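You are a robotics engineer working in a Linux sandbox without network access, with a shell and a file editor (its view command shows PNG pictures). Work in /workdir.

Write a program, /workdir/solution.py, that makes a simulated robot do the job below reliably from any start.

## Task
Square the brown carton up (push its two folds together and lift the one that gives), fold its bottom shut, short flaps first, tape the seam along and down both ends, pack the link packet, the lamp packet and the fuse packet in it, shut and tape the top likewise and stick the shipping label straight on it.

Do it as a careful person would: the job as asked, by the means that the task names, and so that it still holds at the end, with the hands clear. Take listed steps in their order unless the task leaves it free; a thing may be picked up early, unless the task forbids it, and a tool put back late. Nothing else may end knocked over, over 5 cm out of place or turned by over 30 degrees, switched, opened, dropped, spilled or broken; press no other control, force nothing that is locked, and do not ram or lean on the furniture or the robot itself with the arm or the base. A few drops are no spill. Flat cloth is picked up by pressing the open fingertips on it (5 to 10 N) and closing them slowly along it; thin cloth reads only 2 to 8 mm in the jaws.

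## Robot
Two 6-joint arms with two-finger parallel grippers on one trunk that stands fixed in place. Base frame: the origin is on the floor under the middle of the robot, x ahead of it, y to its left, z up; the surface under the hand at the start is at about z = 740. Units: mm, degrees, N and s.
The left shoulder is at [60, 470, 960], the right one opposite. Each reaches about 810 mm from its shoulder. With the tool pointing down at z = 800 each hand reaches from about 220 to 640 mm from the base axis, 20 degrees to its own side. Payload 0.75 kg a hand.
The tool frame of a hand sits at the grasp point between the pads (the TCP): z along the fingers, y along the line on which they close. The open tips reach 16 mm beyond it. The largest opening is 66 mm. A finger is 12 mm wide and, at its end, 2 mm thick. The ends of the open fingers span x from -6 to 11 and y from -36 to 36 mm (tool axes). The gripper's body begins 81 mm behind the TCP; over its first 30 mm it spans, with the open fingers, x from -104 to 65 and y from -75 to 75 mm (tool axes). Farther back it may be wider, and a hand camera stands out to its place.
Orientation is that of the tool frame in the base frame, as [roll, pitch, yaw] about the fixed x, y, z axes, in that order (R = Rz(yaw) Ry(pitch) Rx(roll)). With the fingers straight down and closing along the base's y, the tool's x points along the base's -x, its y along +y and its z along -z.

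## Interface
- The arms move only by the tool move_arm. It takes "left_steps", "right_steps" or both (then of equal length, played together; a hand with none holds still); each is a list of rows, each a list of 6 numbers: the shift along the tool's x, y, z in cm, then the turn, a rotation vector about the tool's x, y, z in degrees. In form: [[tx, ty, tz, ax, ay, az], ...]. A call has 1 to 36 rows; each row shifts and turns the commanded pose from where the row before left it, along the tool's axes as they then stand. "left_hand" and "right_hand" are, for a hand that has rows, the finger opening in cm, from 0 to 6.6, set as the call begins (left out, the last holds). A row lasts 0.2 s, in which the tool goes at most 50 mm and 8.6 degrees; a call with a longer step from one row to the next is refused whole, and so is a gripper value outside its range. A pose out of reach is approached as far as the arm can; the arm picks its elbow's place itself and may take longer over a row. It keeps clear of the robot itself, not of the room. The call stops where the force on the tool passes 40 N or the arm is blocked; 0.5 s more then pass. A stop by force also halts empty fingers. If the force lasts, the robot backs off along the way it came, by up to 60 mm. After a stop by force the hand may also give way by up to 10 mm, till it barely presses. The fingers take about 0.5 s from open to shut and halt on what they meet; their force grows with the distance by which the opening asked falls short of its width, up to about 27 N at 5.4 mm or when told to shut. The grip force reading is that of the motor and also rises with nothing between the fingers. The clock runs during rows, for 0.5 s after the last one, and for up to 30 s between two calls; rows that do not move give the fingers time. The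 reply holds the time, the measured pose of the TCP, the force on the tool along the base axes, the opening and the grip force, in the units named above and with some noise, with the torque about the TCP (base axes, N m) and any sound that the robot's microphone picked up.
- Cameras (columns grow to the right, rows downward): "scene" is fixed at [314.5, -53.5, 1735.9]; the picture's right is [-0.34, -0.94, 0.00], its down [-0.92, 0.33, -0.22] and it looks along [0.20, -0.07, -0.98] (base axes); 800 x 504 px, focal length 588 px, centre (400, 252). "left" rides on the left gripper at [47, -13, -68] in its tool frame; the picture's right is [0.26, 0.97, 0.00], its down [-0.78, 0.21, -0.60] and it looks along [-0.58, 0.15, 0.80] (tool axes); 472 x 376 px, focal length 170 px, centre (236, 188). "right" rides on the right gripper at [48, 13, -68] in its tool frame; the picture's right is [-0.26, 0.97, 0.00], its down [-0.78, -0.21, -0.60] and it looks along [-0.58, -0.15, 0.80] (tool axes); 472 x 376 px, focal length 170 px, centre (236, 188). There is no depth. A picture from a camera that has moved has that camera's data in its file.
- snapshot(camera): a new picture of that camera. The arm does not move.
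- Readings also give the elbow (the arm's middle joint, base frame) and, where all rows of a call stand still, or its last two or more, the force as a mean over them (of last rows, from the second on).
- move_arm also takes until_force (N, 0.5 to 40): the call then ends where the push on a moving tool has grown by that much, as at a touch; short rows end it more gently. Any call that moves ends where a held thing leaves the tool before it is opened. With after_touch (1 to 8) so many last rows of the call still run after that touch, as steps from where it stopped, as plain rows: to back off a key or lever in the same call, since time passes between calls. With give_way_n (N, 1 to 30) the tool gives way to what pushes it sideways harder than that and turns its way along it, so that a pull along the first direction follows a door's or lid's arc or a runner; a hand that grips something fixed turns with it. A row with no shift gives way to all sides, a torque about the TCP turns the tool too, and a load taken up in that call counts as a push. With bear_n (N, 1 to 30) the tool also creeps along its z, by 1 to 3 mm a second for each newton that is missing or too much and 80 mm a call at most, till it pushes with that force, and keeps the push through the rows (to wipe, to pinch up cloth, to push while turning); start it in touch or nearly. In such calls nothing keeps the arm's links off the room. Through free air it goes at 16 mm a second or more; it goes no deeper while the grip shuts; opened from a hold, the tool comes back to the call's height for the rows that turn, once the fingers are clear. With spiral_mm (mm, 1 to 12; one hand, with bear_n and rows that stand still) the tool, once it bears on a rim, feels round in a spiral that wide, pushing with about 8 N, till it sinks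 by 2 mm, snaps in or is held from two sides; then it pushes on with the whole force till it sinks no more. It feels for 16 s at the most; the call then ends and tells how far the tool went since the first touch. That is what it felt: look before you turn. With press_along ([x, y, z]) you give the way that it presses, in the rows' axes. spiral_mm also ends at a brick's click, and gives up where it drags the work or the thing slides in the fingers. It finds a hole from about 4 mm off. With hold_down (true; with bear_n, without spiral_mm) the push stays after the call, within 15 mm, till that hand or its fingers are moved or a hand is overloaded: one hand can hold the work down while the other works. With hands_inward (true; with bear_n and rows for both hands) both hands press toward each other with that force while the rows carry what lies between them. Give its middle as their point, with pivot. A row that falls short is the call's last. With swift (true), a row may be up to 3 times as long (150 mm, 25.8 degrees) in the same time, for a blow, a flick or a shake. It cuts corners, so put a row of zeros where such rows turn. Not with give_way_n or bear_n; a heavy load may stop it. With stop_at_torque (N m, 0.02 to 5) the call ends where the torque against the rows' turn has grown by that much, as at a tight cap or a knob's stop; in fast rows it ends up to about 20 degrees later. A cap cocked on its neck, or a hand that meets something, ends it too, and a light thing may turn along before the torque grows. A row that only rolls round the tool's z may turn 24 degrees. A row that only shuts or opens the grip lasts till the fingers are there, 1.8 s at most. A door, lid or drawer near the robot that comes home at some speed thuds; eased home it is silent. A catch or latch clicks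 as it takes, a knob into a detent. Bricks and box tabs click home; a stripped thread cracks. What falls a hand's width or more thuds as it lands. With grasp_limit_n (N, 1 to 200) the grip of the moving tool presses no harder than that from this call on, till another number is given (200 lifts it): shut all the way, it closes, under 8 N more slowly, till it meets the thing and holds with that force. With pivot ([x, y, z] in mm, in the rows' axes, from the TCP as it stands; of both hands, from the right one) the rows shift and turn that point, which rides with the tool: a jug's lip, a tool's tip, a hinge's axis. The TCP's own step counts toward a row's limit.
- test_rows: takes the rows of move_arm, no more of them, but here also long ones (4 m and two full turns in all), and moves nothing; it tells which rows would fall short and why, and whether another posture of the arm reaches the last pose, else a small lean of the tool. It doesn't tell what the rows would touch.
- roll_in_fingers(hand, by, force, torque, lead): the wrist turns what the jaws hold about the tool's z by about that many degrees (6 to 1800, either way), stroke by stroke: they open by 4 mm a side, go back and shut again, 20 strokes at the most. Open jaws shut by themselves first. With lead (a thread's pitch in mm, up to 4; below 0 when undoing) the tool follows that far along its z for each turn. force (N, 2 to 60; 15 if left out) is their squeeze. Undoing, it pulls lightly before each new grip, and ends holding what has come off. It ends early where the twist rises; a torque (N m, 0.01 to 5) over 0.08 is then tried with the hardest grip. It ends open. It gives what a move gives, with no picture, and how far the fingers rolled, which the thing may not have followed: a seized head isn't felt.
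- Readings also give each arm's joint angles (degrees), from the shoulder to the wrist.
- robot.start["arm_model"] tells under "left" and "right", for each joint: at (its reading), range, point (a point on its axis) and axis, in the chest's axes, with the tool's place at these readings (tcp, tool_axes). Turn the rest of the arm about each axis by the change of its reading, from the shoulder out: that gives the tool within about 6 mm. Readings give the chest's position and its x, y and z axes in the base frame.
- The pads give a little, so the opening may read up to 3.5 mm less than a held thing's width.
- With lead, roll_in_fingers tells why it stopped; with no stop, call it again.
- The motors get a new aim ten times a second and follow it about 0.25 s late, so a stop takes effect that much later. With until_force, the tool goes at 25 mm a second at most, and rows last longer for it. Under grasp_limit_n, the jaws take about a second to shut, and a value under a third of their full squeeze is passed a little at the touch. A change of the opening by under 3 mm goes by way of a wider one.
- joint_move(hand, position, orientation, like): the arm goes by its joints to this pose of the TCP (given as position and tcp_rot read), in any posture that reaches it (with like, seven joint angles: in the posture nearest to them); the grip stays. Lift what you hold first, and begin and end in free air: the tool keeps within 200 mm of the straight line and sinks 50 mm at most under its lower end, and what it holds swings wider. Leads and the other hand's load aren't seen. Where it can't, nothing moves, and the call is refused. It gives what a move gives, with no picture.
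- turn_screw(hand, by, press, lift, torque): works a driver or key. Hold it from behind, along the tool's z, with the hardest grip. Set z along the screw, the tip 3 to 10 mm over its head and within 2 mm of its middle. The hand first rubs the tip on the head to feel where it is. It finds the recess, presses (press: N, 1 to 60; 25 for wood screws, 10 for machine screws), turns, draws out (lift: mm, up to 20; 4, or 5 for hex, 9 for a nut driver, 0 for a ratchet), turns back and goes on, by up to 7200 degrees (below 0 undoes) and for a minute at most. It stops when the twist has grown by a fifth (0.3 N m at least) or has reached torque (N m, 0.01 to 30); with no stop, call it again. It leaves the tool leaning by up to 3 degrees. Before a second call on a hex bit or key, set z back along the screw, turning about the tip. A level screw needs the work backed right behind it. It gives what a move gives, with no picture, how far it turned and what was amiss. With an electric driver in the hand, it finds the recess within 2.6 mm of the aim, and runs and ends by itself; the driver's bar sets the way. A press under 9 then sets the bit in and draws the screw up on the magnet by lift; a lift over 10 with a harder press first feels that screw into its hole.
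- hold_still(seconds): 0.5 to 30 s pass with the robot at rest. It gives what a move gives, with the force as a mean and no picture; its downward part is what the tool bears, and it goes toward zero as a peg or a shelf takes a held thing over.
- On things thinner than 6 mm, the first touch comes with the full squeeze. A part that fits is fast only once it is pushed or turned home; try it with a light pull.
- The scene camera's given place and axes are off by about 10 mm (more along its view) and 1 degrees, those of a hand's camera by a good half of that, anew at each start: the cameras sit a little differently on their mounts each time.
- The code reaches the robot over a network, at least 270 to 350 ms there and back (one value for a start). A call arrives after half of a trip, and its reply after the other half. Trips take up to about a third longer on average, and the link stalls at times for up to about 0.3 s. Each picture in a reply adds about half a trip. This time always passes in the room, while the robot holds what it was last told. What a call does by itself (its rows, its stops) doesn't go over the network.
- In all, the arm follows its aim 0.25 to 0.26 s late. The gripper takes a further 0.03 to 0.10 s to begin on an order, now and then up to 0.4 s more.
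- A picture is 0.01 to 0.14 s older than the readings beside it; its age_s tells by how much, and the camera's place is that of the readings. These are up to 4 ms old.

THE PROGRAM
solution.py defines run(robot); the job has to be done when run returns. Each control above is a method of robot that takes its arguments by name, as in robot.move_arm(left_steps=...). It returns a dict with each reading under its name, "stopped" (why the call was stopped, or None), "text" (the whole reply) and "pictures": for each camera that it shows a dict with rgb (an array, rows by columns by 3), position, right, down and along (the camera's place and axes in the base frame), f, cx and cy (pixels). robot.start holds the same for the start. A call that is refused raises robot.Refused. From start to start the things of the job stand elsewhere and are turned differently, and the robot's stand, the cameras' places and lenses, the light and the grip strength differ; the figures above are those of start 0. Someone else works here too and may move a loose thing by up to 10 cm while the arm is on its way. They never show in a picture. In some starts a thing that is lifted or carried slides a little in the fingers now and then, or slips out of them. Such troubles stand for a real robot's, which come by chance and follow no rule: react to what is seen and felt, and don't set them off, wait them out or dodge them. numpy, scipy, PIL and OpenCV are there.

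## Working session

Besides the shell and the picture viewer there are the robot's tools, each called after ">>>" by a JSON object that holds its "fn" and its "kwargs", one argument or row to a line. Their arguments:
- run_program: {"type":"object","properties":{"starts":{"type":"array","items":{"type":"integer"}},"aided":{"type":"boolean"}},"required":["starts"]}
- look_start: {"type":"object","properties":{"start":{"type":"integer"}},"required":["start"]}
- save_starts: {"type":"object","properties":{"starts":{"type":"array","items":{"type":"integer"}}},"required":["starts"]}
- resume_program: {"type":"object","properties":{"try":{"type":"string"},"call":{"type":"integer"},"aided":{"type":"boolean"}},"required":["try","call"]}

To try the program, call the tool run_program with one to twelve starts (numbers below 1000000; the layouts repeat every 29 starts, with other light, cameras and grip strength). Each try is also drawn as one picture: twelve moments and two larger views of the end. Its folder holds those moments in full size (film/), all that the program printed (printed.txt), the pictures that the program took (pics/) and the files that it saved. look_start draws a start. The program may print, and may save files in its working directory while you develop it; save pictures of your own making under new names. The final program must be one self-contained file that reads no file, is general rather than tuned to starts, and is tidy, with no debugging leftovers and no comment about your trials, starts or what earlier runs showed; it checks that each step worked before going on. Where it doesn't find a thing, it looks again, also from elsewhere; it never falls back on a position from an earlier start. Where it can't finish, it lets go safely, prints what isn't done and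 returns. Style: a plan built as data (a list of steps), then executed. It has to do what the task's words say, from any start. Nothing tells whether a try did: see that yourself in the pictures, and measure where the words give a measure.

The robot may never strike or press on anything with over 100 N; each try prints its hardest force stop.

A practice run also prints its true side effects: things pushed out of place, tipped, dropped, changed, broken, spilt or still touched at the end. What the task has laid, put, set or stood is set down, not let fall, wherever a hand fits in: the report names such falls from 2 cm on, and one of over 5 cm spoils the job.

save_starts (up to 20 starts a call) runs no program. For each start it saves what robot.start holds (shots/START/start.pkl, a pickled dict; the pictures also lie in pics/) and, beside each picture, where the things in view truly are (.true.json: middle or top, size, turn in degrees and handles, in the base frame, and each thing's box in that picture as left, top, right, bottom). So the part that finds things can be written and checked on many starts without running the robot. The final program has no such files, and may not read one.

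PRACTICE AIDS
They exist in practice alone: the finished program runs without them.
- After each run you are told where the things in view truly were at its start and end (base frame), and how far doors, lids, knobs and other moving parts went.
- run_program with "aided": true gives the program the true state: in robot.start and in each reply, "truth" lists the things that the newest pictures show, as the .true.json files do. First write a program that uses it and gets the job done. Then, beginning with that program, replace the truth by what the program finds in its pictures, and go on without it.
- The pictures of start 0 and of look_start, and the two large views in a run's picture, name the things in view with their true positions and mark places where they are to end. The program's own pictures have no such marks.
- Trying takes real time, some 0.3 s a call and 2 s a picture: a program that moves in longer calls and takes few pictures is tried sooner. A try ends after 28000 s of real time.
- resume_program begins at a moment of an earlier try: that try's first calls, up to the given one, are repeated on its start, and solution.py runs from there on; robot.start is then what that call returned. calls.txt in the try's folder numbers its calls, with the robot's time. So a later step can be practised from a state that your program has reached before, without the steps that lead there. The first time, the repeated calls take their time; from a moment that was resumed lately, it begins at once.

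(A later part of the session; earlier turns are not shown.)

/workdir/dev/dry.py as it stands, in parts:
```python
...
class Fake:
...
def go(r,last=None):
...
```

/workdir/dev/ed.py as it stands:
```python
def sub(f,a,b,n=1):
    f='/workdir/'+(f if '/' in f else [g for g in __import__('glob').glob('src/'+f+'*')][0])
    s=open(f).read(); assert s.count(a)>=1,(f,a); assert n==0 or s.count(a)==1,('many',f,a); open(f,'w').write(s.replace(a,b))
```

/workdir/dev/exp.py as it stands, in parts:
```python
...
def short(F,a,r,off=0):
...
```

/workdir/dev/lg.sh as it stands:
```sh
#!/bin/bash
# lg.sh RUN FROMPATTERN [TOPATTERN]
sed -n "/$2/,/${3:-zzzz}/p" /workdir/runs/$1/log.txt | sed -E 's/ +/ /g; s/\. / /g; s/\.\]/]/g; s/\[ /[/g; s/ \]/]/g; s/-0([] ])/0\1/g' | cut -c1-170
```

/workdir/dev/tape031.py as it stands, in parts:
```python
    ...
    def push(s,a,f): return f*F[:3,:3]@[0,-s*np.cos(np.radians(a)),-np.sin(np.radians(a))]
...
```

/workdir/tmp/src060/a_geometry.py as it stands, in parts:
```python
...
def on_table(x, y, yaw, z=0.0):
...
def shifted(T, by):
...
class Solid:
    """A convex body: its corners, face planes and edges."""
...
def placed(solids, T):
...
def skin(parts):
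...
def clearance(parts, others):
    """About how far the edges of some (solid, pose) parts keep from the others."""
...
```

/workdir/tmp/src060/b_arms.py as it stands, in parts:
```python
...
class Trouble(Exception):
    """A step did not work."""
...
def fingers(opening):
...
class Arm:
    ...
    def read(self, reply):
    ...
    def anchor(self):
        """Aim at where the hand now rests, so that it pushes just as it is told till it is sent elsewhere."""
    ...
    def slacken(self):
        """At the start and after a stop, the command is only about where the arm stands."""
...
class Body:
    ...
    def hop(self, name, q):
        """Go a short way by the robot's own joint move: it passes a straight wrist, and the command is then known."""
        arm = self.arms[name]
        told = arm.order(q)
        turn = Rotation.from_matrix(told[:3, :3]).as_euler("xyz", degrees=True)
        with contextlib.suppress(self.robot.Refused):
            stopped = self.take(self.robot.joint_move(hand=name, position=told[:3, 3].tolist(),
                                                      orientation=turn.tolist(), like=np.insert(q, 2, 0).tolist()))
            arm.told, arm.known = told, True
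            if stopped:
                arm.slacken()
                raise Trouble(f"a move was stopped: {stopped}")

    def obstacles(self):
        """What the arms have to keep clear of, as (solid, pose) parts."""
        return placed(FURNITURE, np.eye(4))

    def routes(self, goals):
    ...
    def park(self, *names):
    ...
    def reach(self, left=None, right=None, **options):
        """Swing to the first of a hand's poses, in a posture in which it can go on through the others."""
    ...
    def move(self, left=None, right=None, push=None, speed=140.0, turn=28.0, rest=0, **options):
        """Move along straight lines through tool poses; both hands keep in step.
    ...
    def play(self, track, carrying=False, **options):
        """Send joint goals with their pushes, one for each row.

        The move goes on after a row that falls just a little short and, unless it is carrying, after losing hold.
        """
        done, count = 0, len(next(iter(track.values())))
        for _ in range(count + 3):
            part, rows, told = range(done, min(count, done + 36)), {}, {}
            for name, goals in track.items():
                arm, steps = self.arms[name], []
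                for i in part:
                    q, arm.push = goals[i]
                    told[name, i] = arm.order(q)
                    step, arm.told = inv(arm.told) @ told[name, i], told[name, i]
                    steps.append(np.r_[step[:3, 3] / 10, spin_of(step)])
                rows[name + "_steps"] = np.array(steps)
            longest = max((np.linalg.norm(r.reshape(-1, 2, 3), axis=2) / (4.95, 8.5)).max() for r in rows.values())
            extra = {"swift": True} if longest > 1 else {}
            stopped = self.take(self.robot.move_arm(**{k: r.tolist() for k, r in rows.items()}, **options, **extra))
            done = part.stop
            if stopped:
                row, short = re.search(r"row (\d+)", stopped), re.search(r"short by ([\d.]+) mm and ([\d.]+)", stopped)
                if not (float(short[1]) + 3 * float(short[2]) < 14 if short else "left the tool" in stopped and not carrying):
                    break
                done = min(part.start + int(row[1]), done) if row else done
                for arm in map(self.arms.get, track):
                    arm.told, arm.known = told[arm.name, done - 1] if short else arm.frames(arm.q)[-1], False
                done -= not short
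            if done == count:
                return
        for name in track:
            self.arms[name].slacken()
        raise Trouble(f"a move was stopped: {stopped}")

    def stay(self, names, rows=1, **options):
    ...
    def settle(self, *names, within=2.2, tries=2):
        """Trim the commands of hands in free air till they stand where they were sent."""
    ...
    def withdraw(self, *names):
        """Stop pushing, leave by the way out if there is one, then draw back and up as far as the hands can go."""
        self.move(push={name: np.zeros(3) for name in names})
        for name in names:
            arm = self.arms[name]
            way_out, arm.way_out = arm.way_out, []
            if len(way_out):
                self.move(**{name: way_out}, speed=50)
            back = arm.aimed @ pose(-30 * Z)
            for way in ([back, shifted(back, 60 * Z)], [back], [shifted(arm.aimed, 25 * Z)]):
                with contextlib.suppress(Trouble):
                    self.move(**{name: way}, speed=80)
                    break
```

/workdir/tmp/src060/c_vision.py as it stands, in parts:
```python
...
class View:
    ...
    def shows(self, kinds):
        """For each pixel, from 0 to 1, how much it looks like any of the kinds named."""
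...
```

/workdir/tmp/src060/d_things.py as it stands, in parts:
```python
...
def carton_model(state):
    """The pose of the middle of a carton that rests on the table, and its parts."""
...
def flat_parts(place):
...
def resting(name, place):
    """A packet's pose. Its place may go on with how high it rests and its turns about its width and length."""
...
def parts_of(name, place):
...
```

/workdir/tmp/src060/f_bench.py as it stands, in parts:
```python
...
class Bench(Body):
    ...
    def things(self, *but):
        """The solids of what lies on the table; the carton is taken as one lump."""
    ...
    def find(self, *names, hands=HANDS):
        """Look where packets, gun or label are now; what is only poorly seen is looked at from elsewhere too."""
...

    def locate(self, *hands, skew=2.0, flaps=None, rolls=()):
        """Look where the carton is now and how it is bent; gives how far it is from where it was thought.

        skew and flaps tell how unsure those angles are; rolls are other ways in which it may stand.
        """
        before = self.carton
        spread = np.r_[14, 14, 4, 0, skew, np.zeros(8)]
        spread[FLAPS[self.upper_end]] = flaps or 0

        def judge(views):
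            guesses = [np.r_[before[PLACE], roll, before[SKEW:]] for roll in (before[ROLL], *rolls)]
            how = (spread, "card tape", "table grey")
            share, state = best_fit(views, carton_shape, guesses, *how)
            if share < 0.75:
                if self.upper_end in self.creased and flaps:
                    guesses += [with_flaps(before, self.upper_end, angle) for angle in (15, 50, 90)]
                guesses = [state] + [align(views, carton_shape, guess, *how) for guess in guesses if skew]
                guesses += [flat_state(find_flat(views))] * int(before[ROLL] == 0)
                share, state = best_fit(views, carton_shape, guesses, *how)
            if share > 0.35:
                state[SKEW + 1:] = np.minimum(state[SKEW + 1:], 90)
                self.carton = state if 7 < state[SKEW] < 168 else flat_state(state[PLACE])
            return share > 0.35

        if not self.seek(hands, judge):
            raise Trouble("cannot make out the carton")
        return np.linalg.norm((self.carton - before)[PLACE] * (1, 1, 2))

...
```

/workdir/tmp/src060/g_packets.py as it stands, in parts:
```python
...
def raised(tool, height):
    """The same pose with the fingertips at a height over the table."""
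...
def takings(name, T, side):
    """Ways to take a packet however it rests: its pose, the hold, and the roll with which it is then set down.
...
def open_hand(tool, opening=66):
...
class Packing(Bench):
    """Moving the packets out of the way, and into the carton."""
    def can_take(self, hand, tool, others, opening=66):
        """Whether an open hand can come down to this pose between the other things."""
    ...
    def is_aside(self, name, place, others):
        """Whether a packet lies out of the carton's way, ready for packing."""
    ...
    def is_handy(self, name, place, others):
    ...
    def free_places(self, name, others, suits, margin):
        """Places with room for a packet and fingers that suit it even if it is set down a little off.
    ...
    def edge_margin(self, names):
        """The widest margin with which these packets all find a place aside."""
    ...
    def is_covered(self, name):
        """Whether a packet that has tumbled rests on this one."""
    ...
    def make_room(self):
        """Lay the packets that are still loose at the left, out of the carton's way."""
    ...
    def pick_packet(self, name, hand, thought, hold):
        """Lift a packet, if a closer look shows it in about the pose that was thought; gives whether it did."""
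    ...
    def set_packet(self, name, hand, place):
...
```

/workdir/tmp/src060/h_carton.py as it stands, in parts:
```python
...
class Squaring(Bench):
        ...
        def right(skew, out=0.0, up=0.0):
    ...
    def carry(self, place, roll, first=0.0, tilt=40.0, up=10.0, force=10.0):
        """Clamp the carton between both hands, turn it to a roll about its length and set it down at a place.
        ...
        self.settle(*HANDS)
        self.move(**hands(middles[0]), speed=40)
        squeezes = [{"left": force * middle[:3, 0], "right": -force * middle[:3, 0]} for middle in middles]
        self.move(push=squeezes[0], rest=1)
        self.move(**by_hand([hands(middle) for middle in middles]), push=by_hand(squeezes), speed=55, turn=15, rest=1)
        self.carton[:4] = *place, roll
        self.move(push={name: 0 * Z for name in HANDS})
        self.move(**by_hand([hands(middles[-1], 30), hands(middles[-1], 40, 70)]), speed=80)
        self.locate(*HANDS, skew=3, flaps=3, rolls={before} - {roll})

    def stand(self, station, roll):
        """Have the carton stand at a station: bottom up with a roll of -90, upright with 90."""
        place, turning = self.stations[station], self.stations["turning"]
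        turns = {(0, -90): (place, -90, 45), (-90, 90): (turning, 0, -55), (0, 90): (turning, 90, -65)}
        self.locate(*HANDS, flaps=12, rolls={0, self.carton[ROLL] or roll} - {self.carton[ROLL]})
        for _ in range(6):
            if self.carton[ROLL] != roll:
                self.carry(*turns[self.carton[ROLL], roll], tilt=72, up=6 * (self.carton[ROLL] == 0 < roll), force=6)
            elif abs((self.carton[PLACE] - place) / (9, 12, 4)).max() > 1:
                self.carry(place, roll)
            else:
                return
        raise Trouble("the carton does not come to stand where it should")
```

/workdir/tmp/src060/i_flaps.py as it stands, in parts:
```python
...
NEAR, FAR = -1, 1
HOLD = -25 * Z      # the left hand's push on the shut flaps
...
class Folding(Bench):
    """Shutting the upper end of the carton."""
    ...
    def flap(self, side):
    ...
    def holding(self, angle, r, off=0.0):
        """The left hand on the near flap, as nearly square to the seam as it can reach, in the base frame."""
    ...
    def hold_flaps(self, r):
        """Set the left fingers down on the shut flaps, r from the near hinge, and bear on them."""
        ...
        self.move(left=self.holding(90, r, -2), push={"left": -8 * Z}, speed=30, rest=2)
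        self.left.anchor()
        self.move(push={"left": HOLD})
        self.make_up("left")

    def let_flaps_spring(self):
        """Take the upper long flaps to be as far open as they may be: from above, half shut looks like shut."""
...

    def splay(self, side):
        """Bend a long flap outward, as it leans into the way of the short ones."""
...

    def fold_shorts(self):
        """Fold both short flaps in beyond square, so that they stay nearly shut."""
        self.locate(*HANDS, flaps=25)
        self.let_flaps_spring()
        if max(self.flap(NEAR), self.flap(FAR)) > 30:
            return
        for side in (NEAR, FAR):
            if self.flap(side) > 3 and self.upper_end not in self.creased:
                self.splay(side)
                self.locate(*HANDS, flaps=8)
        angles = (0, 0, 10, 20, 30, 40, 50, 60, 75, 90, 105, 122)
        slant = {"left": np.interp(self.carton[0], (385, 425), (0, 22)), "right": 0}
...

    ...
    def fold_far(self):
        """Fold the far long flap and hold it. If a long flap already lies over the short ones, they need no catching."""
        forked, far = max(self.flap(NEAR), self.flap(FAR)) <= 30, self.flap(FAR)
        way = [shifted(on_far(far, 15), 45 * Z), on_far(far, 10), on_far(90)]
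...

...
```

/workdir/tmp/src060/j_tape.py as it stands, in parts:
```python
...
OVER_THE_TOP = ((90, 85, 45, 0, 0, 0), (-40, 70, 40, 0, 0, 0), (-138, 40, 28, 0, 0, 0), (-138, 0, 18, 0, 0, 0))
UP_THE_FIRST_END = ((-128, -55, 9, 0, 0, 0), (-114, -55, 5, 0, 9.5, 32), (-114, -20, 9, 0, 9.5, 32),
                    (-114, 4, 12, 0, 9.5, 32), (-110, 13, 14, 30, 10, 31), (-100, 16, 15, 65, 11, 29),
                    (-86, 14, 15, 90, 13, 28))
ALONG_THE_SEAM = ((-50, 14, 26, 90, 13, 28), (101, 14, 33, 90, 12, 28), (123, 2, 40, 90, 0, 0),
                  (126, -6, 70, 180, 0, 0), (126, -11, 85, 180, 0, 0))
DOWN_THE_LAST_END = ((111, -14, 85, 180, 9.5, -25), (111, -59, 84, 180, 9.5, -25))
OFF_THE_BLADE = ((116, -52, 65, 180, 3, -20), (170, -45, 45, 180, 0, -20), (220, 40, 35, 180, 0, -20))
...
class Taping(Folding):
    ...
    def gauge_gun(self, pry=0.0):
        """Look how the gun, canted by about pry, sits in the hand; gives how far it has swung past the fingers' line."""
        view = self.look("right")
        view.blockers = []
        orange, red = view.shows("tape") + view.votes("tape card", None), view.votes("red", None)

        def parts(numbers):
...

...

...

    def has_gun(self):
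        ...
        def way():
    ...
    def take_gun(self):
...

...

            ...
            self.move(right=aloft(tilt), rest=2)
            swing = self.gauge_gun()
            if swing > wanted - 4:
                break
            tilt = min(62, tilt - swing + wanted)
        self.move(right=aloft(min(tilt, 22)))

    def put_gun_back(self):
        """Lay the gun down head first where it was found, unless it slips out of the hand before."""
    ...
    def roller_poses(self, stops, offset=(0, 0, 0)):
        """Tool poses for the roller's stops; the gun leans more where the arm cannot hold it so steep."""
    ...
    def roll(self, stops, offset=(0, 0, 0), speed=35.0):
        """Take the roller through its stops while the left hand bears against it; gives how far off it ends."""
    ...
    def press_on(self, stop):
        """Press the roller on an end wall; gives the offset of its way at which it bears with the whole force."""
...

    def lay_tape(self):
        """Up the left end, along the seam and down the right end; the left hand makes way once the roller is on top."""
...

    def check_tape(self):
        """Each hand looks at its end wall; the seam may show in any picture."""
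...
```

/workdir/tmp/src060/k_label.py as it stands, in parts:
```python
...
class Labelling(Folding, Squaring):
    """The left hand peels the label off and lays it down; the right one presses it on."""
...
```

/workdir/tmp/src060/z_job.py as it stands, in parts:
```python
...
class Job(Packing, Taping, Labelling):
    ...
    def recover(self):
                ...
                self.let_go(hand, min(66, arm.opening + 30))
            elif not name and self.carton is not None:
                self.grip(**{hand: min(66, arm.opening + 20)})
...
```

```bash
cd /workdir && grep -h "short by" runs/05*/log.txt runs/060*/log.txt | head -2 | cut -c1-260; grep -n "flaps=" src/*.py | cut -c1-140; python - <<'E'
import sys; sys.path.insert(0,'dev')
from ed import sub
sub('b','''            if stopped:
                arm.slacken()
                raise Trouble(f"a move was stopped: {stopped}")
''','''            if stopped:
                self.give_up(HANDS, stopped)

    def give_up(self, names, stopped):
        for name in names:
            self.arms[name].slacken()
        raise Trouble(f"a move was stopped: {stopped}")
''')
sub('b','''        The move goes on after a row that falls just a little short and, unless it is carrying, after losing hold.
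''','''        The move goes on after a row that falls just a little short and, unless it is carrying, after losing hold.
        Any other stop also resets the command of a hand that stands still.
''')
sub('b','''                if not (float(short[1])''','''                if not short:
                    track = {name: track.get(name, [(arm.goal, arm.push)] * count) for name, arm in self.arms.items()}
                if not (float(short[1])''')
sub('b','''        for name in track:
            self.arms[name].slacken()
        raise Trouble(f"a move was stopped: {stopped}")
''','''        self.give_up(track, stopped)
''')
# flaps
s=open('src/i_flaps.py').read()
a,b=s.index('    def splay('),s.index('    def fold_shorts(')
open('src/i_flaps.py','w').write(s[:a]+s[b:])
sub('i','''        self.locate(*HANDS, flaps=25)
        self.let_flaps_spring()
        if max(self.flap(NEAR), self.flap(FAR)) > 30:
            return
        for side in (NEAR, FAR):
            if self.flap(side) > 3 and self.upper_end not in self.creased:
                self.splay(side)
                self.locate(*HANDS, flaps=8)
''','''        self.let_flaps_spring()
        if self.flap(FAR) > 30:
            return
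''')
sub('i','''If a long flap already lies over the short ones, they need no catching."""
        forked, far = max(self.flap(NEAR), self.flap(FAR)) <= 30, self.flap(FAR)''','''If it already lies over the short ones, they need no catching."""
        forked, far = self.flap(FAR) <= 30, self.flap(FAR)''')
sub('i','''        self.left.anchor()
''','''        self.left.way_out = [self.holding(90, r, 55)]
        if (at(self.left.aimed, TIP) - at(self.left.now, TIP))[2] > 9:
            raise Trouble("the left fingers have missed the flaps")
        self.left.anchor()
''')
sub('f','''        spread[FLAPS[self.upper_end]] = flaps or 0
''','''        spread[FLAPS[self.upper_end]] = flaps = flaps * (self.upper_end in self.creased)
''')
sub('f','skew=2.0, flaps=None,','skew=2.0, flaps=0.0,')
sub('f','''                if self.upper_end in self.creased and flaps:''','''                if flaps > 10:''')
sub('h','''self.locate(*HANDS, skew=3, flaps=3, rolls''','''self.locate(*HANDS, skew=3, rolls''')
sub('h','''                self.carry(place, roll)
''','''                self.carry(place, roll, force=10 + 2 * len(self.packed))
''')
sub('z','''            elif not name and self.carton is not None:''','''            elif not name and self.carton is not None and arm.push[2] > HOLD[2] / 2:''')
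# tape
sub('j','''DOWN_THE_LAST_END = ((111, -14, 85, 180, 9.5, -25), (111, -59, 84, 180, 9.5, -25))''','''DOWN_THE_LAST_END = ((111, -29, 85, 180, 9.5, -25), (111, -14, 85, 180, 9.5, -25), (111, -60, 84, 180, 9.5, -25))''')
sub('j','''        view.blockers = []
''','''        view.blockers = []
        view.maps["red"] = np.maximum(view.shows("red"), (view.tone[..., 0] > 0.75) & (view.tone[..., 2] < -1.3))
''')
sub('j','''        """Look how the gun, canted by about pry, sits in the hand; gives how far it has swung past the fingers' line."""''','''        """Look how the gun, canted by about pry, sits in the hand; gives how far it has swung past the fingers' line.

        The end of the handle may be so near the lens that it shows almost black.
        """''')
sub('j','''            swing = self.gauge_gun()
            if swing''','''            try:
                swing = self.gauge_gun()
            except Trouble:
                if not self.has_gun():
                    raise
                swing = -22
            if swing''')
s=open('src/j_tape.py').read()
a,b=s.index('    def lay_tape('),s.index('    def check_tape(')
s=s[:a]+'''    def cant(self):
        """How far the roller has yielded, judged by how far the handle pries the jaws open."""
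        return np.interp(self.right.opening, (22.1, 22.5, 22.9, 24.2, 27), (13, 21.5, 26, 32, 41))

    def hold_aside(self):
        """Lift the left fingers and set them down by the near hinge, out of the gun's way."""
        self.move(push={"left": 0 * Z}, rest=1)
        self.move(left=[raised(self.left.aimed, self.rim[2, 3] - TABLE + 24), self.holding(90, 20, 15)], speed=70)
        with contextlib.suppress(Trouble):
            self.locate("right", skew=0)
        self.move(left=self.holding(90, 20, 15))
        self.hold_flaps(20)

    def tape_first_end(self):
        """Roll up the left end and over its edge; a roller that hangs back at the edge is taken over it higher."""
        offset, (x, *_, cant) = self.press_on(UP_THE_FIRST_END[1]), UP_THE_FIRST_END[-1]
        for first in (2, 4, 4):
            if x + (offset + self.roll(UP_THE_FIRST_END[first:], offset, 25))[0] + cant - self.cant() > -97:
                return
            offset = offset + (2, 0, 6)
        raise Trouble("the roller does not get over the edge")

    def tape_seam(self):
        self.hold_aside()
        if at(inv(self.rim) @ self.right.now, self.right.spot)[0] - self.cant() < -104:
            raise Trouble("the carton has slid from under the roller")
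        with contextlib.suppress(Trouble):
            self.gauge_gun(-7)
        self.roll(ALONG_THE_SEAM)

    def tape_last_end(self):
        """Meet the right end well below its edge, roll up to that and then down, and pull the tape over the blade."""
        offset = self.press_on(DOWN_THE_LAST_END[0])
        self.roll(DOWN_THE_LAST_END[1:], offset + Z * (self.cant() - 20), 22)
        self.roll(OFF_THE_BLADE, speed=90)

    def tear_tape(self):
        """Take the gun away while the carton is held down, or the tape would drag that along."""
        self.move(push={"right": 0 * Z})
        if self.left.push[2] > HOLD[2] / 2:
            self.hold_aside()
        x = at(inv(self.rim) @ self.right.now, self.right.spot)[0]
        self.move(right=self.roller_poses(OVER_THE_TOP[:4 if x < -75 else 1 if x < 60 else 0][::-1] + OFF_THE_BLADE[-1:]))

    def lay_tape(self):
        """One strip: up the left end, along the seam and down the right end."""
        self.reach(right=self.roller_poses(OVER_THE_TOP, 20 * Y)
                   + self.roller_poses(UP_THE_FIRST_END + ALONG_THE_SEAM + DOWN_THE_LAST_END))
        self.gauge_gun()
        self.move(right=self.roller_poses(OVER_THE_TOP, 20 * Y) + self.roller_poses(UP_THE_FIRST_END[:1]), speed=110)
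        self.gauge_gun()
        self.right.spot = self.roller[:3, 3]
        self.roll(UP_THE_FIRST_END[:1])
        self.settle("right")
        try:
            self.tape_first_end()
            self.tape_seam()
            self.tape_last_end()
        except Trouble:
            self.tear_tape()
            raise
        self.strips[self.upper_end] += 1
        self.withdraw("left")

'''+s[b:]
open('src/j_tape.py','w').write(s)
sub('b','''            if len(way_out):
                self.move(**{name: way_out}, speed=50)
''','''            if len(way_out) and all(map(arm.postures, way_out)):
                self.move(**{name: way_out}, speed=50)
''')
E
cat dev/dry.py; cat tmp/t_rand.py; ls shots ck | tr '\n' ' '
```

```text
0 [np.float64(0.7), np.float64(0.4)]; 1 [np.float64(0.9), np.float64(0.8)]; 2 [np.float64(0.4), np.float64(0.9)];   [6] right hand out of reach, approached as far as the arm can: row 9 (row 9: the arm can't take that pose from this posture; short by 42.0 mm an
  [216] left hand out of reach, approached as far as the arm can: row 14 (row 14: the arm can't take that pose from this posture; short by 46.0 mm and 13.0 degrees)
src/f_bench.py:102:    def locate(self, *hands, skew=2.0, flaps=None, rolls=()):
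src/h_carton.py:211:        self.locate(*HANDS, skew=3, flaps=3, rolls={before} - {roll})
src/h_carton.py:217:        self.locate(*HANDS, flaps=12, rolls={0, self.carton[ROLL] or roll} - {self.carton[ROLL]})
src/i_flaps.py:78:        self.locate(*HANDS, flaps=25)
src/i_flaps.py:85:                self.locate(*HANDS, flaps=8)
src/i_flaps.py:107:        self.locate("left", flaps=3)
src/i_flaps.py:161:        self.locate("left", flaps=8)
src/i_flaps.py:173:        self.locate("right", flaps=12)
src/j_tape.py:188:        self.locate(*HANDS, flaps=12)
"""python dev/dry.py LAYOUTS... : run the plan on an ideal kinematic robot with ideal eyes"""
import sys,os
sys.path.insert(0,'/workdir/dev')
import lib
from lib import *
lib.DRY=True
def layout(k):
    f=f'/workdir/ck/layout{k}.pkl'
    if not os.path.exists(f):
        s0=pickle.load(open(f'/workdir/shots/{k}/start.pkl','rb')); T={}
        for g in glob.glob(f'/workdir/shots/{k}/pics/*.true.json'): T.update({t['name'].replace('brown carton ',''):t for t in json.load(open(g))['things']})
        P=lambda n,a=0:np.r_[T[n]['centre'][:2],T[n]['yaw']+a]
        pl={n:P(n+' packet') for n in PACKETS}; pl['label']=P('shipping label',90); V=[View('scene',s0['pictures']['scene'])]
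        pl['gun']=P('red tape gun') if 'red tape gun' in T else {1:np.r_[480,-470,10.],6:np.r_[464,-506,10.]}.get(k,find_gun(V)[1])
        c=true_state(T,flat_state(find_flat(V))); tb=search(V,"table",0,[oblong((0,400),(-800,0))],np.arange(-12,13,2),((100,700),(-560,560)),"grey")[0]
        pickle.dump((pl,c[:3],tb),open(f,'wb'))
    return pickle.load(open(f,'rb'))
class Fake:
    Refused=KeyError; truth={}
    def __init__(s,k): s.start=pickle.load(open(f'/workdir/shots/{k}/start.pkl','rb')); s.n=0; s.last={'time_s':0}; s.L=layout(k)
    def __getattr__(s,k):
        def f(**kw):
            s.n+=1; s.last['time_s']+=.9+.2*max([len(v) for n,v in kw.items() if n.endswith('_steps')]+[0])
            for h in HANDS:
                if h+'_hand' in kw:
                    w=kw[h+'_hand']*10; a=s.b.arms[h]
                    for n,p in s.b.places.items():
                        if w==0 and clearance(placed(fingers(0),a.aimed),parts_of(n,p))<0: w={'gun':21.7,'label':0}.get(n) if n not in PACKETS else abs((inv(resting(n,p))@a.aimed)[:3,1]).round()@PACKETS[n]-1
                    a.opening=w
            return {}
        return f
def take(b,r):
    for a in b.arms.values(): a.q=a.goal.copy()
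    if abs(b.right.push[1])>15: b.right.q=b.right.solve(shifted(b.right.now,12*Y),b.right.q)
def survey(b):
    pl,c,tb=b.robot.L; b.places={k:v.copy() for k,v in pl.items()}; b.carton=flat_state(c); b.table=on_table(*tb); b.scene=np.eye(4); b.park(); exec(os.environ.get('ODD',''))
Body.take=take; Bench.find=lambda *a,**k:None; Bench.locate=lambda *a,**k:0.; PLAN[0].actions[0]=(survey,)
Job.seen_outside=lambda b,n:n in b.places; Job.seen_inside=lambda b,n:n not in b.places and not b.taken
_room=Body.room; _swing=Body.swing
def room(b,*a): r=_room(b,*a); b._r.append(r); return r
def swing(b,*a,**k):
    b._r=[]; _swing(b,*a,**k)
    if max(b._r)<0 or len(b._r)>16: print('   route',who(),len(b._r),round(max(b._r)))
Body.room=room; Body.swing=swing
_set=Job.set_packet
def setp(b,n,h,p): print('  ',n,h[0],round(np.degrees(np.arccos(-b.arms[h].aimed[2,2].clip(-1,1)))),p[:3].round().astype(int).tolist(),end=''); _set(b,n,h,p)
Job.set_packet=setp
if os.path.exists('/workdir/dev/dry_more.py'): exec(open('/workdir/dev/dry_more.py').read())
def go(r,last=None):
    b=r.b=Job(r); t=time.time()
    for i,step in enumerate(PLAN[:last]):
        try:
            for f,*a in step.actions: f(b,*a)
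        except Trouble as e:
            import traceback; print(' FAIL',step.what,e,[f'{f.name}:{f.lineno}' for f in traceback.extract_tb(e.__traceback__)][1:4]); return False
    print(' ok',r.n,'calls',round(r.last['time_s']),'s cpu',round(time.time()-t)); report(); return True
if __name__=='__main__':
    for k in sys.argv[2:] or range(19):
        r=Fake(int(k)); print(k,r.L[2][:2].astype(int),end=''); go(r,int(sys.argv[1]))
import sys; sys.path.insert(0,'/workdir/dev')
from dry import *
rng=np.random.default_rng(int(sys.argv[1])); t0=time.time()
while time.time()-t0<2400:
    k=int(rng.integers(19)); r=Fake(k); pl,c,tb=r.L; d=np.r_[rng.normal(0,5,2),0]
    pl={n:p+d for n,p in pl.items()}; c=c+d; tb=tb+d
    for _ in range(200):
        n=list(PACKETS)[rng.integers(3)]; p=pl[n]+np.r_[rng.uniform(-70,70,2),0]; P=parts_of(n,p)
        if clearance(P,[x for m in pl if m!=n for x in parts_of(m,pl[m])]+flat_parts(c))>12 and skin(P)[:,0].min()>tb[0] and skin(P)[:,1].max()<tb[1]: pl[n]=p; break
    r.L=(pl,c,tb); print(k,end=' ')
    if not go(r,3): pickle.dump((k,r.L),open(f'/workdir/tmp/bad_{k}_{int(time.time())%10000}.pkl','wb'))
    sys.stdout.flush()
ck: cal_112.5_154.3_2096.5.pkl cal_225.0_230.9_1731.9.pkl cal_230.6_68.8_1774.1.pkl cal_274.1_-109.6_1775.2.pkl layout0.pkl layout1.pkl layout10.pkl layout11.pkl layout12.pkl layout13.pkl layout14.pkl layout15.pkl layout16.pkl layout17.pkl layout18.pkl layout19.pkl layout2.pkl layout20.pkl layout21.pkl layout22.pkl layout23.pkl layout24.pkl layout25.pkl layout26.pkl layout27.pkl layout28.pkl layout3.pkl layout4.pkl layout5.pkl layout6.pkl layout7.pkl layout8.pkl layout9.pkl  shots: 0 1 10 11 12 13 14 15 16 17 18 2 3 4 5 6 7 8 9 
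```

>>> {"fn": "save_starts", "kwargs": {
  "starts": [19,20,21,22,23,24,25,26,27,28]
}}

```text
shots/19: start.pkl, pics/000_scene.true.json, pics/000_right.true.json, pics/000_left.true.json
shots/20: start.pkl, pics/000_scene.true.json, pics/000_right.true.json, pics/000_left.true.json
shots/21: start.pkl, pics/000_scene.true.json, pics/000_right.true.json, pics/000_left.true.json
shots/22: start.pkl, pics/000_scene.true.json, pics/000_right.true.json, pics/000_left.true.json
shots/23: start.pkl, pics/000_scene.true.json, pics/000_right.true.json, pics/000_left.true.json
shots/24: start.pkl, pics/000_scene.true.json, pics/000_right.true.json, pics/000_left.true.json
shots/25: start.pkl, pics/000_scene.true.json, pics/000_right.true.json, pics/000_left.true.json
shots/26: start.pkl, pics/000_scene.true.json, pics/000_right.true.json, pics/000_left.true.json
shots/27: start.pkl, pics/000_scene.true.json, pics/000_right.true.json, pics/000_left.true.json
shots/28: start.pkl, pics/000_scene.true.json, pics/000_right.true.json, pics/000_left.true.json
```

```bash
cd /workdir && bash dev/lg.sh 060_start28 "STEP 0" | cut -c1-150 | head -24; python - <<'E'
import sys; sys.path.insert(0,'/workdir/dev')
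from lib import *
for k in range(29):
    pl,c,tb=pickle.load(open(f'/workdir/ck/layout{k}.pkl','rb')); print(k,'table',tb.round().astype(int),'label',pl['label'].round().astype(int),'gun',pl['gun'].round().astype(int),'carton',c.round().astype(int))
im=cv2.imread('/workdir/shots/28/pics/000_scene.png'); cv2.imwrite('/workdir/tmp/m.png',im)
E
(python dev/dry.py 20 19 21 23 25 27 & python dev/dry.py 20 20 22 24 26 28; wait) 2>&1 | cut -c1-200 | grep -E "FAIL|ok|Error" | sed -E 's/.*( ok| FAIL)/\1/'
```

```text
STEP 0 look the table over call 0 t 0
DO survey call 0 t 0
[35] find gun[513 -509 19] label[507 156 20] link[385 151 -91] lamp[545 13 -33] fuse[428 -13 -91] [0.59, 0.85, 0.81, 1.0, 0.87]
DO choose_stations call 35 t 77
STEP 1 lay the packets aside call 35 t 77
DO make_room call 35 t 77
[39] find link[385 151 -91] lamp[545 13 -33] fuse[428 -13 -91] [0.84, 1.0, 0.89]
[42] find link[387 56 -92] [0.85]
[46] find link[387 56 -92] [0.91]
[58] find link[323 230 0] lamp[545 13 -33] fuse[428 -13 -91] [0.96, 1.0, 0.9]
[61] find fuse[428 -14 88] [0.89]
[73] find link[323 231 0] lamp[545 13 -33] fuse[393 225 0] [0.96, 1.0, 0.87]
[76] find lamp[544 13 -33] [0.97]
[89] find link[323 230 0] lamp[396 114 -1] fuse[393 225 0] [0.77, 0.77, 0.87]
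 at ['make_room:137', 'next_shift:119'] 89
Trying to lay the packets aside: there is no way to move the packets aside.
DO make_room call 96 t 229
[99] find link[323 230 0] lamp[396 114 -1] fuse[394 225 0] [0.78, 0.78, 0.92]
 at ['make_room:137', 'next_shift:119'] 99
Trying to lay the packets aside: there is no way to move the packets aside.
DO make_room call 106 t 252
[109] find link[323 230 0] lamp[396 114 -1] fuse[394 225 0] [0.78, 0.78, 0.9]
 at ['make_room:137', 'next_shift:119'] 109
Trying to lay the packets aside: there is no way to move the packets aside.
0 table [299 275   0] label [646  92   8] gun [ 537 -530   -6] carton [ 496 -236  -73]
1 table [244 326   1] label [574  95   1] gun [ 471 -499   13] carton [ 385 -198  -85]
2 table [246 325  -1] label [568 138   1] gun [ 469 -516   22] carton [ 370 -248  -94]
3 table [343 251  -1] label [605  56  -8] gun [ 575 -555   15] carton [ 533 -243 -103]
4 table [291 278   0] label [629 103  14] gun [ 556 -559   12] carton [ 408 -292  -81]
5 table [200 278  -1] label [491 144  -4] gun [ 447 -565   14] carton [ 443 -267  -59]
6 table [244 324   0] label [572  87   0] gun [ 460 -506   11] carton [ 417 -213  -90]
7 table [292 272   0] label [644  70  29] gun [ 492 -522    5] carton [ 503 -239 -137]
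8 table [296 276   0] label [625  41   0] gun [ 516 -552   12] carton [ 472 -259  -90]
9 table [245 324   0] label [549  67 -28] gun [ 499 -489    7] carton [ 478 -216  -20]
10 table [240 324   0] label [608  92  -8] gun [ 481 -499    8] carton [ 374 -239 -114]
11 table [300 274   0] label [646  75  18] gun [ 516 -556   -2] carton [ 554 -313  -84]
12 table [195 272   0] label [521  18 -11] gun [ 401 -549   21] carton [ 386 -279  -61]
13 table [200 274   0] label [532  12  -2] gun [ 427 -568   18] carton [ 415 -282  -98]
14 table [298 278   0] label [625  43   0] gun [ 517 -552   11] carton [ 473 -258  -90]
15 table [296 272   0] label [631  81  15] gun [ 525 -523   14] carton [ 408 -278  -75]
16 table [245 325   0] label [591 106   2] gun [ 506 -528   -6] carton [ 413 -246  -65]
17 table [243 275   0] label [560  41  -4] gun [ 489 -576   22] carton [ 435 -295  -80]
18 table [296 306   0] label [664 145   2] gun [ 584 -488   -3] carton [ 450 -171  -82]
19 table [294 325   0] label [615 115  30] gun [ 543 -520    8] carton [ 518 -214  -78]
20 table [289 277   0] label [619  44   1] gun [ 513 -554   11] carton [ 502 -263  -99]
21 table [293 374   0] label [639 187  20] gun [ 540 -442   17] carton [ 473 -194  -51]
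22 table [241 326   1] label [572  94   1] gun [ 469 -497   13] carton [ 422 -207  -89]
23 table [242 326   0] label [553  67  -7] gun [ 531 -538    0] carton [ 451 -249  -71]
24 table [247 325   0] label [561  63 -29] gun [ 508 -529   13] carton [ 390 -245  -73]
25 table [199 277   0] label [543  51  25] gun [ 406 -553   25] carton [ 425 -265  -90]
26 table [295 276   0] label [633  86 -21] gun [ 511 -543   10] carton [ 483 -302  -92]
27 table [240 327   0] label [565 130 -34] gun [ 488 -513    6] carton [ 453 -262  -61]
28 table [302 275   0] label [507 156  20] gun [ 513 -509   19] carton [ 466 -254  -73]
 ok 302 calls 774 s cpu 7
 ok 280 calls 729 s cpu 6
 ok 293 calls 752 s cpu 7
 ok 301 calls 788 s cpu 8
 ok 283 calls 734 s cpu 7
 ok 287 calls 738 s cpu 7
 ok 283 calls 728 s cpu 6
 ok 293 calls 745 s cpu 7
 ok 293 calls 751 s cpu 8
 FAIL lay the packets aside there is no way to move the packets aside ['make_room:137', 'next_shift:119']
```

View /workdir/tmp/m.png

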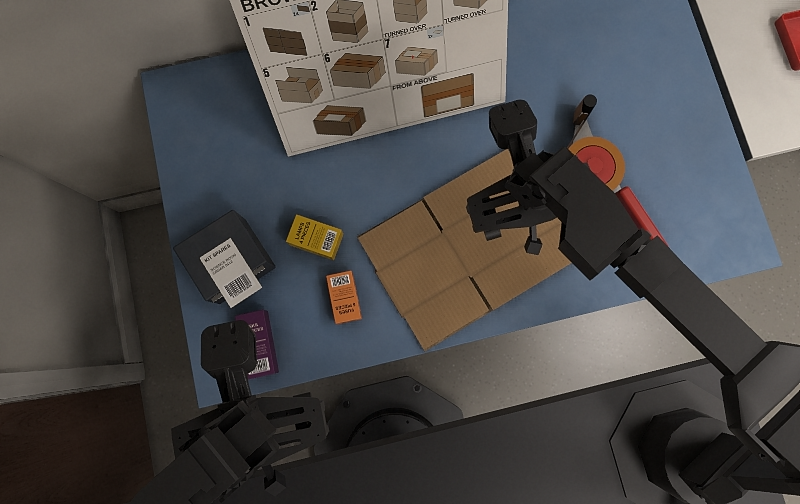

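```bash
cd /workdir && python - <<'E'
import sys; sys.path.insert(0,'dev')
from ed import sub
sub('g','''        zones = [(WORK_ZONE, np.eye(4)), (LEFT_LANE, on_table(*self.stations["flat"]))]
''','''        zones = [(WORK_ZONE, np.eye(4)), (LEFT_LANE, on_table(*self.stations["flat"]))][:1 if self.creased else 2]
''')
sub('g','''    def awkward(self, name):
        """0 for a packet that lies aside; 1 if it lies flat where the left hand can take it with ease; else 2."""
        lie = name, self.places[name], self.things(name, "carton")
        return 2 if len(lie[1]) > 3 else 0 if self.is_aside(*lie) else 1 if self.is_handy(*lie) else 2
''','''    def is_beyond(self, name, place, _others):
        """Whether a packet that is not the next to be packed lies farther off than the carton will come."""
        parts, farthest = parts_of(name, place), max(station[0] for station in self.stations.values()) + 125
        if name == self.loose[0] or skin(parts)[:, 0].min() < farthest:
            return False
        slide = Solid(skin(carton_model(self.carton)[1] + flat_parts(self.stations["flat"])))
        return clearance(parts, [(slide, np.eye(4))]) > 15

    @property
    def loose(self):
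        return [name for name in PACKETS if name not in self.packed]

    def awkward(self, name):
        """0 for a packet that may stay; 1 if it lies flat where the left hand can take it with ease; else 2."""
        place, others = self.places[name], self.things(name, "carton")
        if len(place) > 3:
            return 2
        if self.is_aside(name, place, others) or (self.is_beyond(name, place, others) and next(
                self.free_places(name, others, self.is_aside, 0), None) is None):
            return 0
        return 1 if self.is_handy(name, place, others) else 2
''')
sub('g','''        """A packet, hand, pose, hold and new place with which the table gets tidier or, failing that, the row closer."""
        widest, suits = self.edge_margin([name for name in levels if levels[name]]), (self.is_aside, self.is_handy)
        names = sorted(levels, key=lambda name: len(self.places[name]), reverse=True)
        manners = dict.fromkeys([(widest, False), (0, False), (0, True)])
        for (margin, closing), side, wanted, name in itertools.product(manners, (0, 14, -14), (0, 1), names):
            others, T = self.things(name), resting(name, self.places[name])
            if (levels[name] + wanted if closing else levels[name] <= wanted) or self.is_covered(name):
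                continue
            ways = [(hand, start, hold, roll) for start, hold, roll in takings(name, T, side)
                    for hand in HANDS[:1 + wanted] if self.can_take(hand, start @ hold, others)][:4]
            for place in self.free_places(name, others, suits[wanted], margin) if ways else ():
                if closing and place[0] > T[0, 3] - 12:
                    continue
                for (hand, start, hold, roll), turn in itertools.product(ways, (0, 180)):
                    there = np.r_[place + turn * Z, 1, 0, roll]
                    if self.can_take(hand, resting(name, there) @ hold, others, 50 if roll else 66):
                        return name, hand, start, hold, there
        raise Trouble("there is no way to move the packets aside")
''','''        """A packet, hand, pose, hold and new place with which the table gets tidier, or None."""
        for name, suits, margin, side in self.wishes(levels):
            others, T = self.things(name), resting(name, self.places[name])
            hands = HANDS if suits == self.is_handy else HANDS[:1]
            ways = [(hand, start, hold, roll) for start, hold, roll in takings(name, T, side)
                    for hand in hands if self.can_take(hand, start @ hold, others)][:4 if levels[name] > 1 else None]
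            for place in self.free_places(name, others, suits, margin) if ways else ():
                for (hand, start, hold, roll), turn in itertools.product(ways, (0, 180)):
                    there = np.r_[place + turn * Z, 1, 0, roll]
                    if self.can_take(hand, resting(name, there) @ hold, others, 50 if roll else 66):
                        return name, hand, start, hold, there
        return None
''')
sub('g','''    def next_shift(self, levels):
''','''    def wishes(self, levels):
        """Packets, each with what a new place has to be like, its margin and the hand's lean: the best first.

        If there is no room aside, the row there is closed up or, failing that, a packet is laid beyond the carton.
        """
        def closer(name, place, others):
            return place[0] < self.places[name][0] - 12 and self.is_aside(name, place, others)

        def beyond(name, place, others):
            return self.is_beyond(name, place - 7 * (X + Y), others)

        names = sorted((name for name in levels if not self.is_covered(name)), key=lambda name: -len(self.places[name]))
        sides, margins = (0, 14, -14), {self.edge_margin([name for name in levels if levels[name]]), 0}
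        for margin, side, level, name in itertools.product(sorted(margins)[::-1], sides, (0, 1), names):
            if levels[name] > level:
                yield name, (self.is_aside, self.is_handy)[level], margin, side
        yield from ((name, closer, 0, side) for side in sides for name in names if not levels[name])
        for name in sorted(names[::-1], key=lambda name: not levels[name]):
            if not self.is_beyond(name, self.places[name], []):
                yield from ((name, beyond, 0, side) for side in sides)

    def next_shift(self, levels):
''')
sub('g','''        loose, shifts = [name for name in PACKETS if name not in self.packed], True
        for _ in range(14):
            self.park()
            if shifts:
                self.find(*loose)
            levels = {name: self.awkward(name) for name in loose}
            if not any(levels.values()):
                return
            name, hand, start, hold, there = self.next_shift(levels)
            if shifts := self.pick_packet(name, hand, start, hold):
                self.set_packet(name, hand, there)
''','''        shifted_one = True
        for _ in range(14):
            self.park()
            if shifted_one:
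                self.find(*self.loose)
            levels = {name: self.awkward(name) for name in self.loose}
            if not any(levels.values()):
                return
            if shift := self.next_shift(levels):
                name, hand, start, hold, there = shift
                if shifted_one := self.pick_packet(name, hand, start, hold):
                    self.set_packet(name, hand, there)
            elif self.is_at("packing"):
                self.stand("turning", 90)
            else:
                raise Trouble("there is no way to move the packets aside")
''')
sub('g','''            self.make_room()
            T, others''','''            self.make_room()
            if not self.is_at("packing"):
                self.stand("packing", 90)
                self.park()
            T, others''')
sub('g','class Packing(Bench)','class Packing(Squaring)')
sub('h','''    def stand(self, station, roll):''','''    def is_at(self, station):
        return self.carton[ROLL] != 0 and np.linalg.norm((self.carton[PLACE] - self.stations[station])[:2]) < 50

    def stand(self, station, roll):''')
E
grep -n "^class" src/*.py; cat > tmp/t_bad.py <<'E'
import sys; sys.path.insert(0,'/workdir/dev')
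from dry import *
for f in sorted(glob.glob('/workdir/tmp/bad_*.pkl')):
    k,L=pickle.load(open(f,'rb')); r=Fake(k); r.L=L; print(f[13:],end=''); go(r,8); sys.stdout.flush()
E
(timeout 550 python dev/dry.py 20 28 5 3 & timeout 550 python tmp/t_bad.py > tmp/o2.txt; wait; cat tmp/o2.txt) 2>&1 | cut -c1-330
```

```text
src/a_geometry.py:89:class Solid:
src/b_arms.py:3:class Trouble(Exception):
src/b_arms.py:72:class Arm:
src/b_arms.py:251:class Body:
src/c_vision.py:19:class View:
src/f_bench.py:12:class Bench(Body):
src/g_packets.py:51:class Packing(Squaring):
src/h_carton.py:22:class Squaring(Bench):
src/i_flaps.py:37:class Folding(Bench):
src/j_tape.py:36:class Taping(Folding):
src/k_label.py:19:class Labelling(Folding, Squaring):
src/z_job.py:3:class Job(Packing, Taping, Labelling):
Traceback (most recent call last):
  File "/workdir/dev/dry.py", line 4, in <module>
    import lib
  File "/workdir/dev/lib.py", line 3, in <module>
    for _f in sorted(glob.glob('/workdir/src/*.py')): exec(compile(open(_f).read(),_f,'exec'))
                                                      ~~~~^^^^^^^^^^^^^^^^^^^^^^^^^^^^^^^^^^^^
  File "/workdir/src/g_packets.py", line 51, in <module>
    class Packing(Squaring):
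                  ^^^^^^^^
NameError: name 'Squaring' is not defined
Traceback (most recent call last):
  File "/workdir/tmp/t_bad.py", line 2, in <module>
    from dry import *
  File "/workdir/dev/dry.py", line 4, in <module>
    import lib
  File "/workdir/dev/lib.py", line 3, in <module>
    for _f in sorted(glob.glob('/workdir/src/*.py')): exec(compile(open(_f).read(),_f,'exec'))
                                                      ~~~~^^^^^^^^^^^^^^^^^^^^^^^^^^^^^^^^^^^^
  File "/workdir/src/g_packets.py", line 51, in <module>
    class Packing(Squaring):
                  ^^^^^^^^
NameError: name 'Squaring' is not defined
```

```bash
cd /workdir && mv src/g_packets.py src/h_packets.py && mv src/h_carton.py src/g_carton.py && python - <<'E'
import sys; sys.path.insert(0,'dev')
from ed import sub
sub('h','''def open_hand(tool, opening=66):
    return placed(fingers(opening) + HAND_SOLIDS, tool)


''','')
sub('h','''def raised(tool, height):
    """The same pose with the fingertips at a height over the table."""
    return shifted(tool, Z * (TABLE + height - at(tool, TIP)[2]))


''','')
sub('b','''def finger_end(''','''def open_hand(tool, opening=66):
    return placed(fingers(opening) + HAND_SOLIDS, tool)


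def finger_end(''')
sub('b','''def by_hand(''','''def raised(tool, height):
    """The same pose with the fingertips at a height over the table."""
    return shifted(tool, Z * (TABLE + height - at(tool, TIP)[2]))


def by_hand(''')
sub('k','class Labelling(Folding, Squaring)','class Labelling(Folding)')
sub('i','class Folding(Bench)','class Folding(Squaring)')
E
(timeout 550 python dev/dry.py 20 28 5 3 & timeout 550 python tmp/t_bad.py > tmp/o2.txt; wait; cat tmp/o2.txt) 2>&1 | cut -c1-330
```

```text
28 [302 275]   link l 0 [324, 225, 0]   fuse l 20 [396, 225, 0]   lamp r 38 [404, 115, 0]   lamp l 20 [651, 242, 270]   lamp l 20 [324, 225, 180]
  from [ 77.7  57.5  22.3 142.3 -79.1 -20.1] [] 607
 ok 309 calls 810 s cpu 29
5 [200 277]   lamp l 0 [254, 227, -1]   fuse r 38 [325, 177, -1]   fuse l 20 [390, 196, 179]   link r 14 [244, 135, 89]   fuse l 0 [334, 227, -1]   link l 20 [406, 196, 179]
  from [ 80.3  57.5  22.3 141.5 -80.7 -18. ] [] 607
 ok 323 calls 832 s cpu 21
3 [343 250]   lamp l 0 [549, 198, -1]   lamp l 0 [533, 198, -1]   fuse l 0 [365, 201, -1]   lamp l 0 [437, 200, -1]   link l 0 [517, 189, -1]
  from [ 77.6  56.3  20.5 132.3 -79.4 -17.6] [] 609

  from [ 74.6  56.8  23.6 142.9 -77.4 -21.4] [] 607
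 ok 318 calls 813 s cpu 25
bad_11_9089.pkl   link l 38 [501, 192, 0]   fuse l 0 [575, 192, 0]   link l 0 [431, 222, 0]   link l 0 [342, 240, 90]   fuse l 0 [447, 222, 0]   fuse l 0 [551, 222, 0]   fuse l 0 [447, 222, 0]   fuse l 0 [551, 222, 0]   fuse l 0 [447, 222, 0]   fuse l 0 [551, 222, 0]   fuse l 0 [447, 222, 0]   fuse l 0 [551, 222, 0]   fuse l 0 [
bad_15_7906.pkl   link l 20 [470, 192, 0]   fuse l 0 [542, 192, 0]   link l 0 [432, 223, 0]   link l 0 [343, 241, 90]   fuse l 0 [448, 222, 0]   fuse l 0 [552, 222, 0]   fuse l 0 [448, 222, 0]   fuse l 0 [552, 222, 0]   fuse l 0 [448, 222, 0]   fuse l 0 [552, 222, 0]   fuse l 0 [448, 222, 0]   fuse l 0 [552, 222, 0]   fuse l 0 [
bad_15_8074.pkl   link l 20 [468, 189, 0]   fuse l 0 [540, 178, 0]   link l 0 [438, 209, 0]   link l 0 [340, 227, 90]   fuse l 0 [446, 209, 0]   fuse l 0 [550, 208, 0]   fuse l 0 [446, 209, 0]   fuse l 0 [550, 208, 0]   fuse l 0 [446, 209, 0]   fuse l 0 [550, 208, 0]   fuse l 0 [446, 209, 0]   fuse l 0 [550, 208, 0]   fuse l 0 [
bad_5_7614.pkl   lamp l 0 [250, 222, -1]   fuse r 38 [328, 182, -1]   fuse l 0 [343, 210, 89]   fuse l 0 [328, 232, -1]   fuse l 14 [543, 248, 89]   fuse l 14 [343, 210, 89]   fuse l 0 [328, 232, -1]   fuse l 14 [543, 248, 89]   fuse l 14 [343, 210, 89]   fuse l 0 [328, 232, -1]   fuse l 14 [543, 248, 89]   fuse l 14 [343, 210, 
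bad_5_7660.pkl   lamp l 0 [250, 222, -1]   fuse r 38 [328, 181, -1]   fuse l 0 [376, 191, -1]   fuse l 0 [328, 231, -1]   fuse l 14 [543, 247, 89]   fuse l 14 [376, 191, 179]   fuse l 0 [328, 231, -1]   fuse l 14 [543, 247, 89]   fuse l 14 [376, 191, 179]   fuse l 0 [328, 231, -1]   fuse l 14 [543, 247, 89]   fuse l 14 [376, 191
bad_5_8133.pkl   lamp l 0 [254, 216, -1]   fuse r 38 [329, 165, -1]   fuse l 0 [329, 195, -1]   fuse l 14 [546, 241, 89]   fuse l 14 [329, 195, -1]   fuse l 14 [546, 241, 89]   fuse l 14 [329, 195, -1]   fuse l 14 [546, 241, 89]   fuse l 14 [329, 195, -1]   fuse l 14 [546, 241, 89]   fuse l 14 [329, 195, -1]   fuse l 14 [546, 24
bad_5_8666.pkl   link l 50 [391, 226, -1]   lamp l 0 [255, 227, -1]   fuse r 20 [254, 117, -1]   link l 0 [367, 226, -1]   fuse l 14 [550, 243, 89]   fuse l 14 [327, 187, -1] ok 225 calls 581 s cpu 29
bad_5_8955.pkl   lamp l 0 [250, 209, -1]   fuse r 38 [325, 178, -1]   fuse l 0 [389, 187, -1]   fuse l 0 [326, 228, -1]   fuse l 24 [524, -4, 179]   fuse r 50 [325, 188, 179]   fuse l 24 [524, -4, -1]   fuse r 50 [325, 188, -1]   fuse l 24 [524, -4, 179]   fuse r 50 [325, 188, 179]   fuse l 24 [524, -4, -1]   fuse r 50 [325, 188
bad_5_9059.pkl   lamp l 0 [380, 223, -1]   fuse r 38 [252, 195, -1]   fuse l 0 [242, 243, 89]   link r 24 [251, 135, 179]   lamp l 0 [354, 242, 89]   fuse l 14 [546, 240, 89]   fuse l 14 [242, 243, 89]   fuse l 14 [546, 240, 89]   fuse l 14 [242, 243, 89]   fuse l 14 [546, 240, 89]   fuse l 14 [242, 243, 89]   fuse l 14 [546, 24
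bad_5_9419.pkl   lamp l 0 [373, 225, -1]   fuse r 38 [252, 196, -1]   fuse l 0 [243, 244, 89]   link r 24 [252, 136, 179]   lamp l 0 [355, 243, 89]   fuse l 14 [547, 241, 89]   fuse l 14 [243, 244, 89]   fuse l 14 [547, 241, 89]   fuse l 14 [243, 244, 89]   fuse l 14 [547, 241, 89]   fuse l 14 [243, 244, 89]   fuse l 14 [547, 24
```

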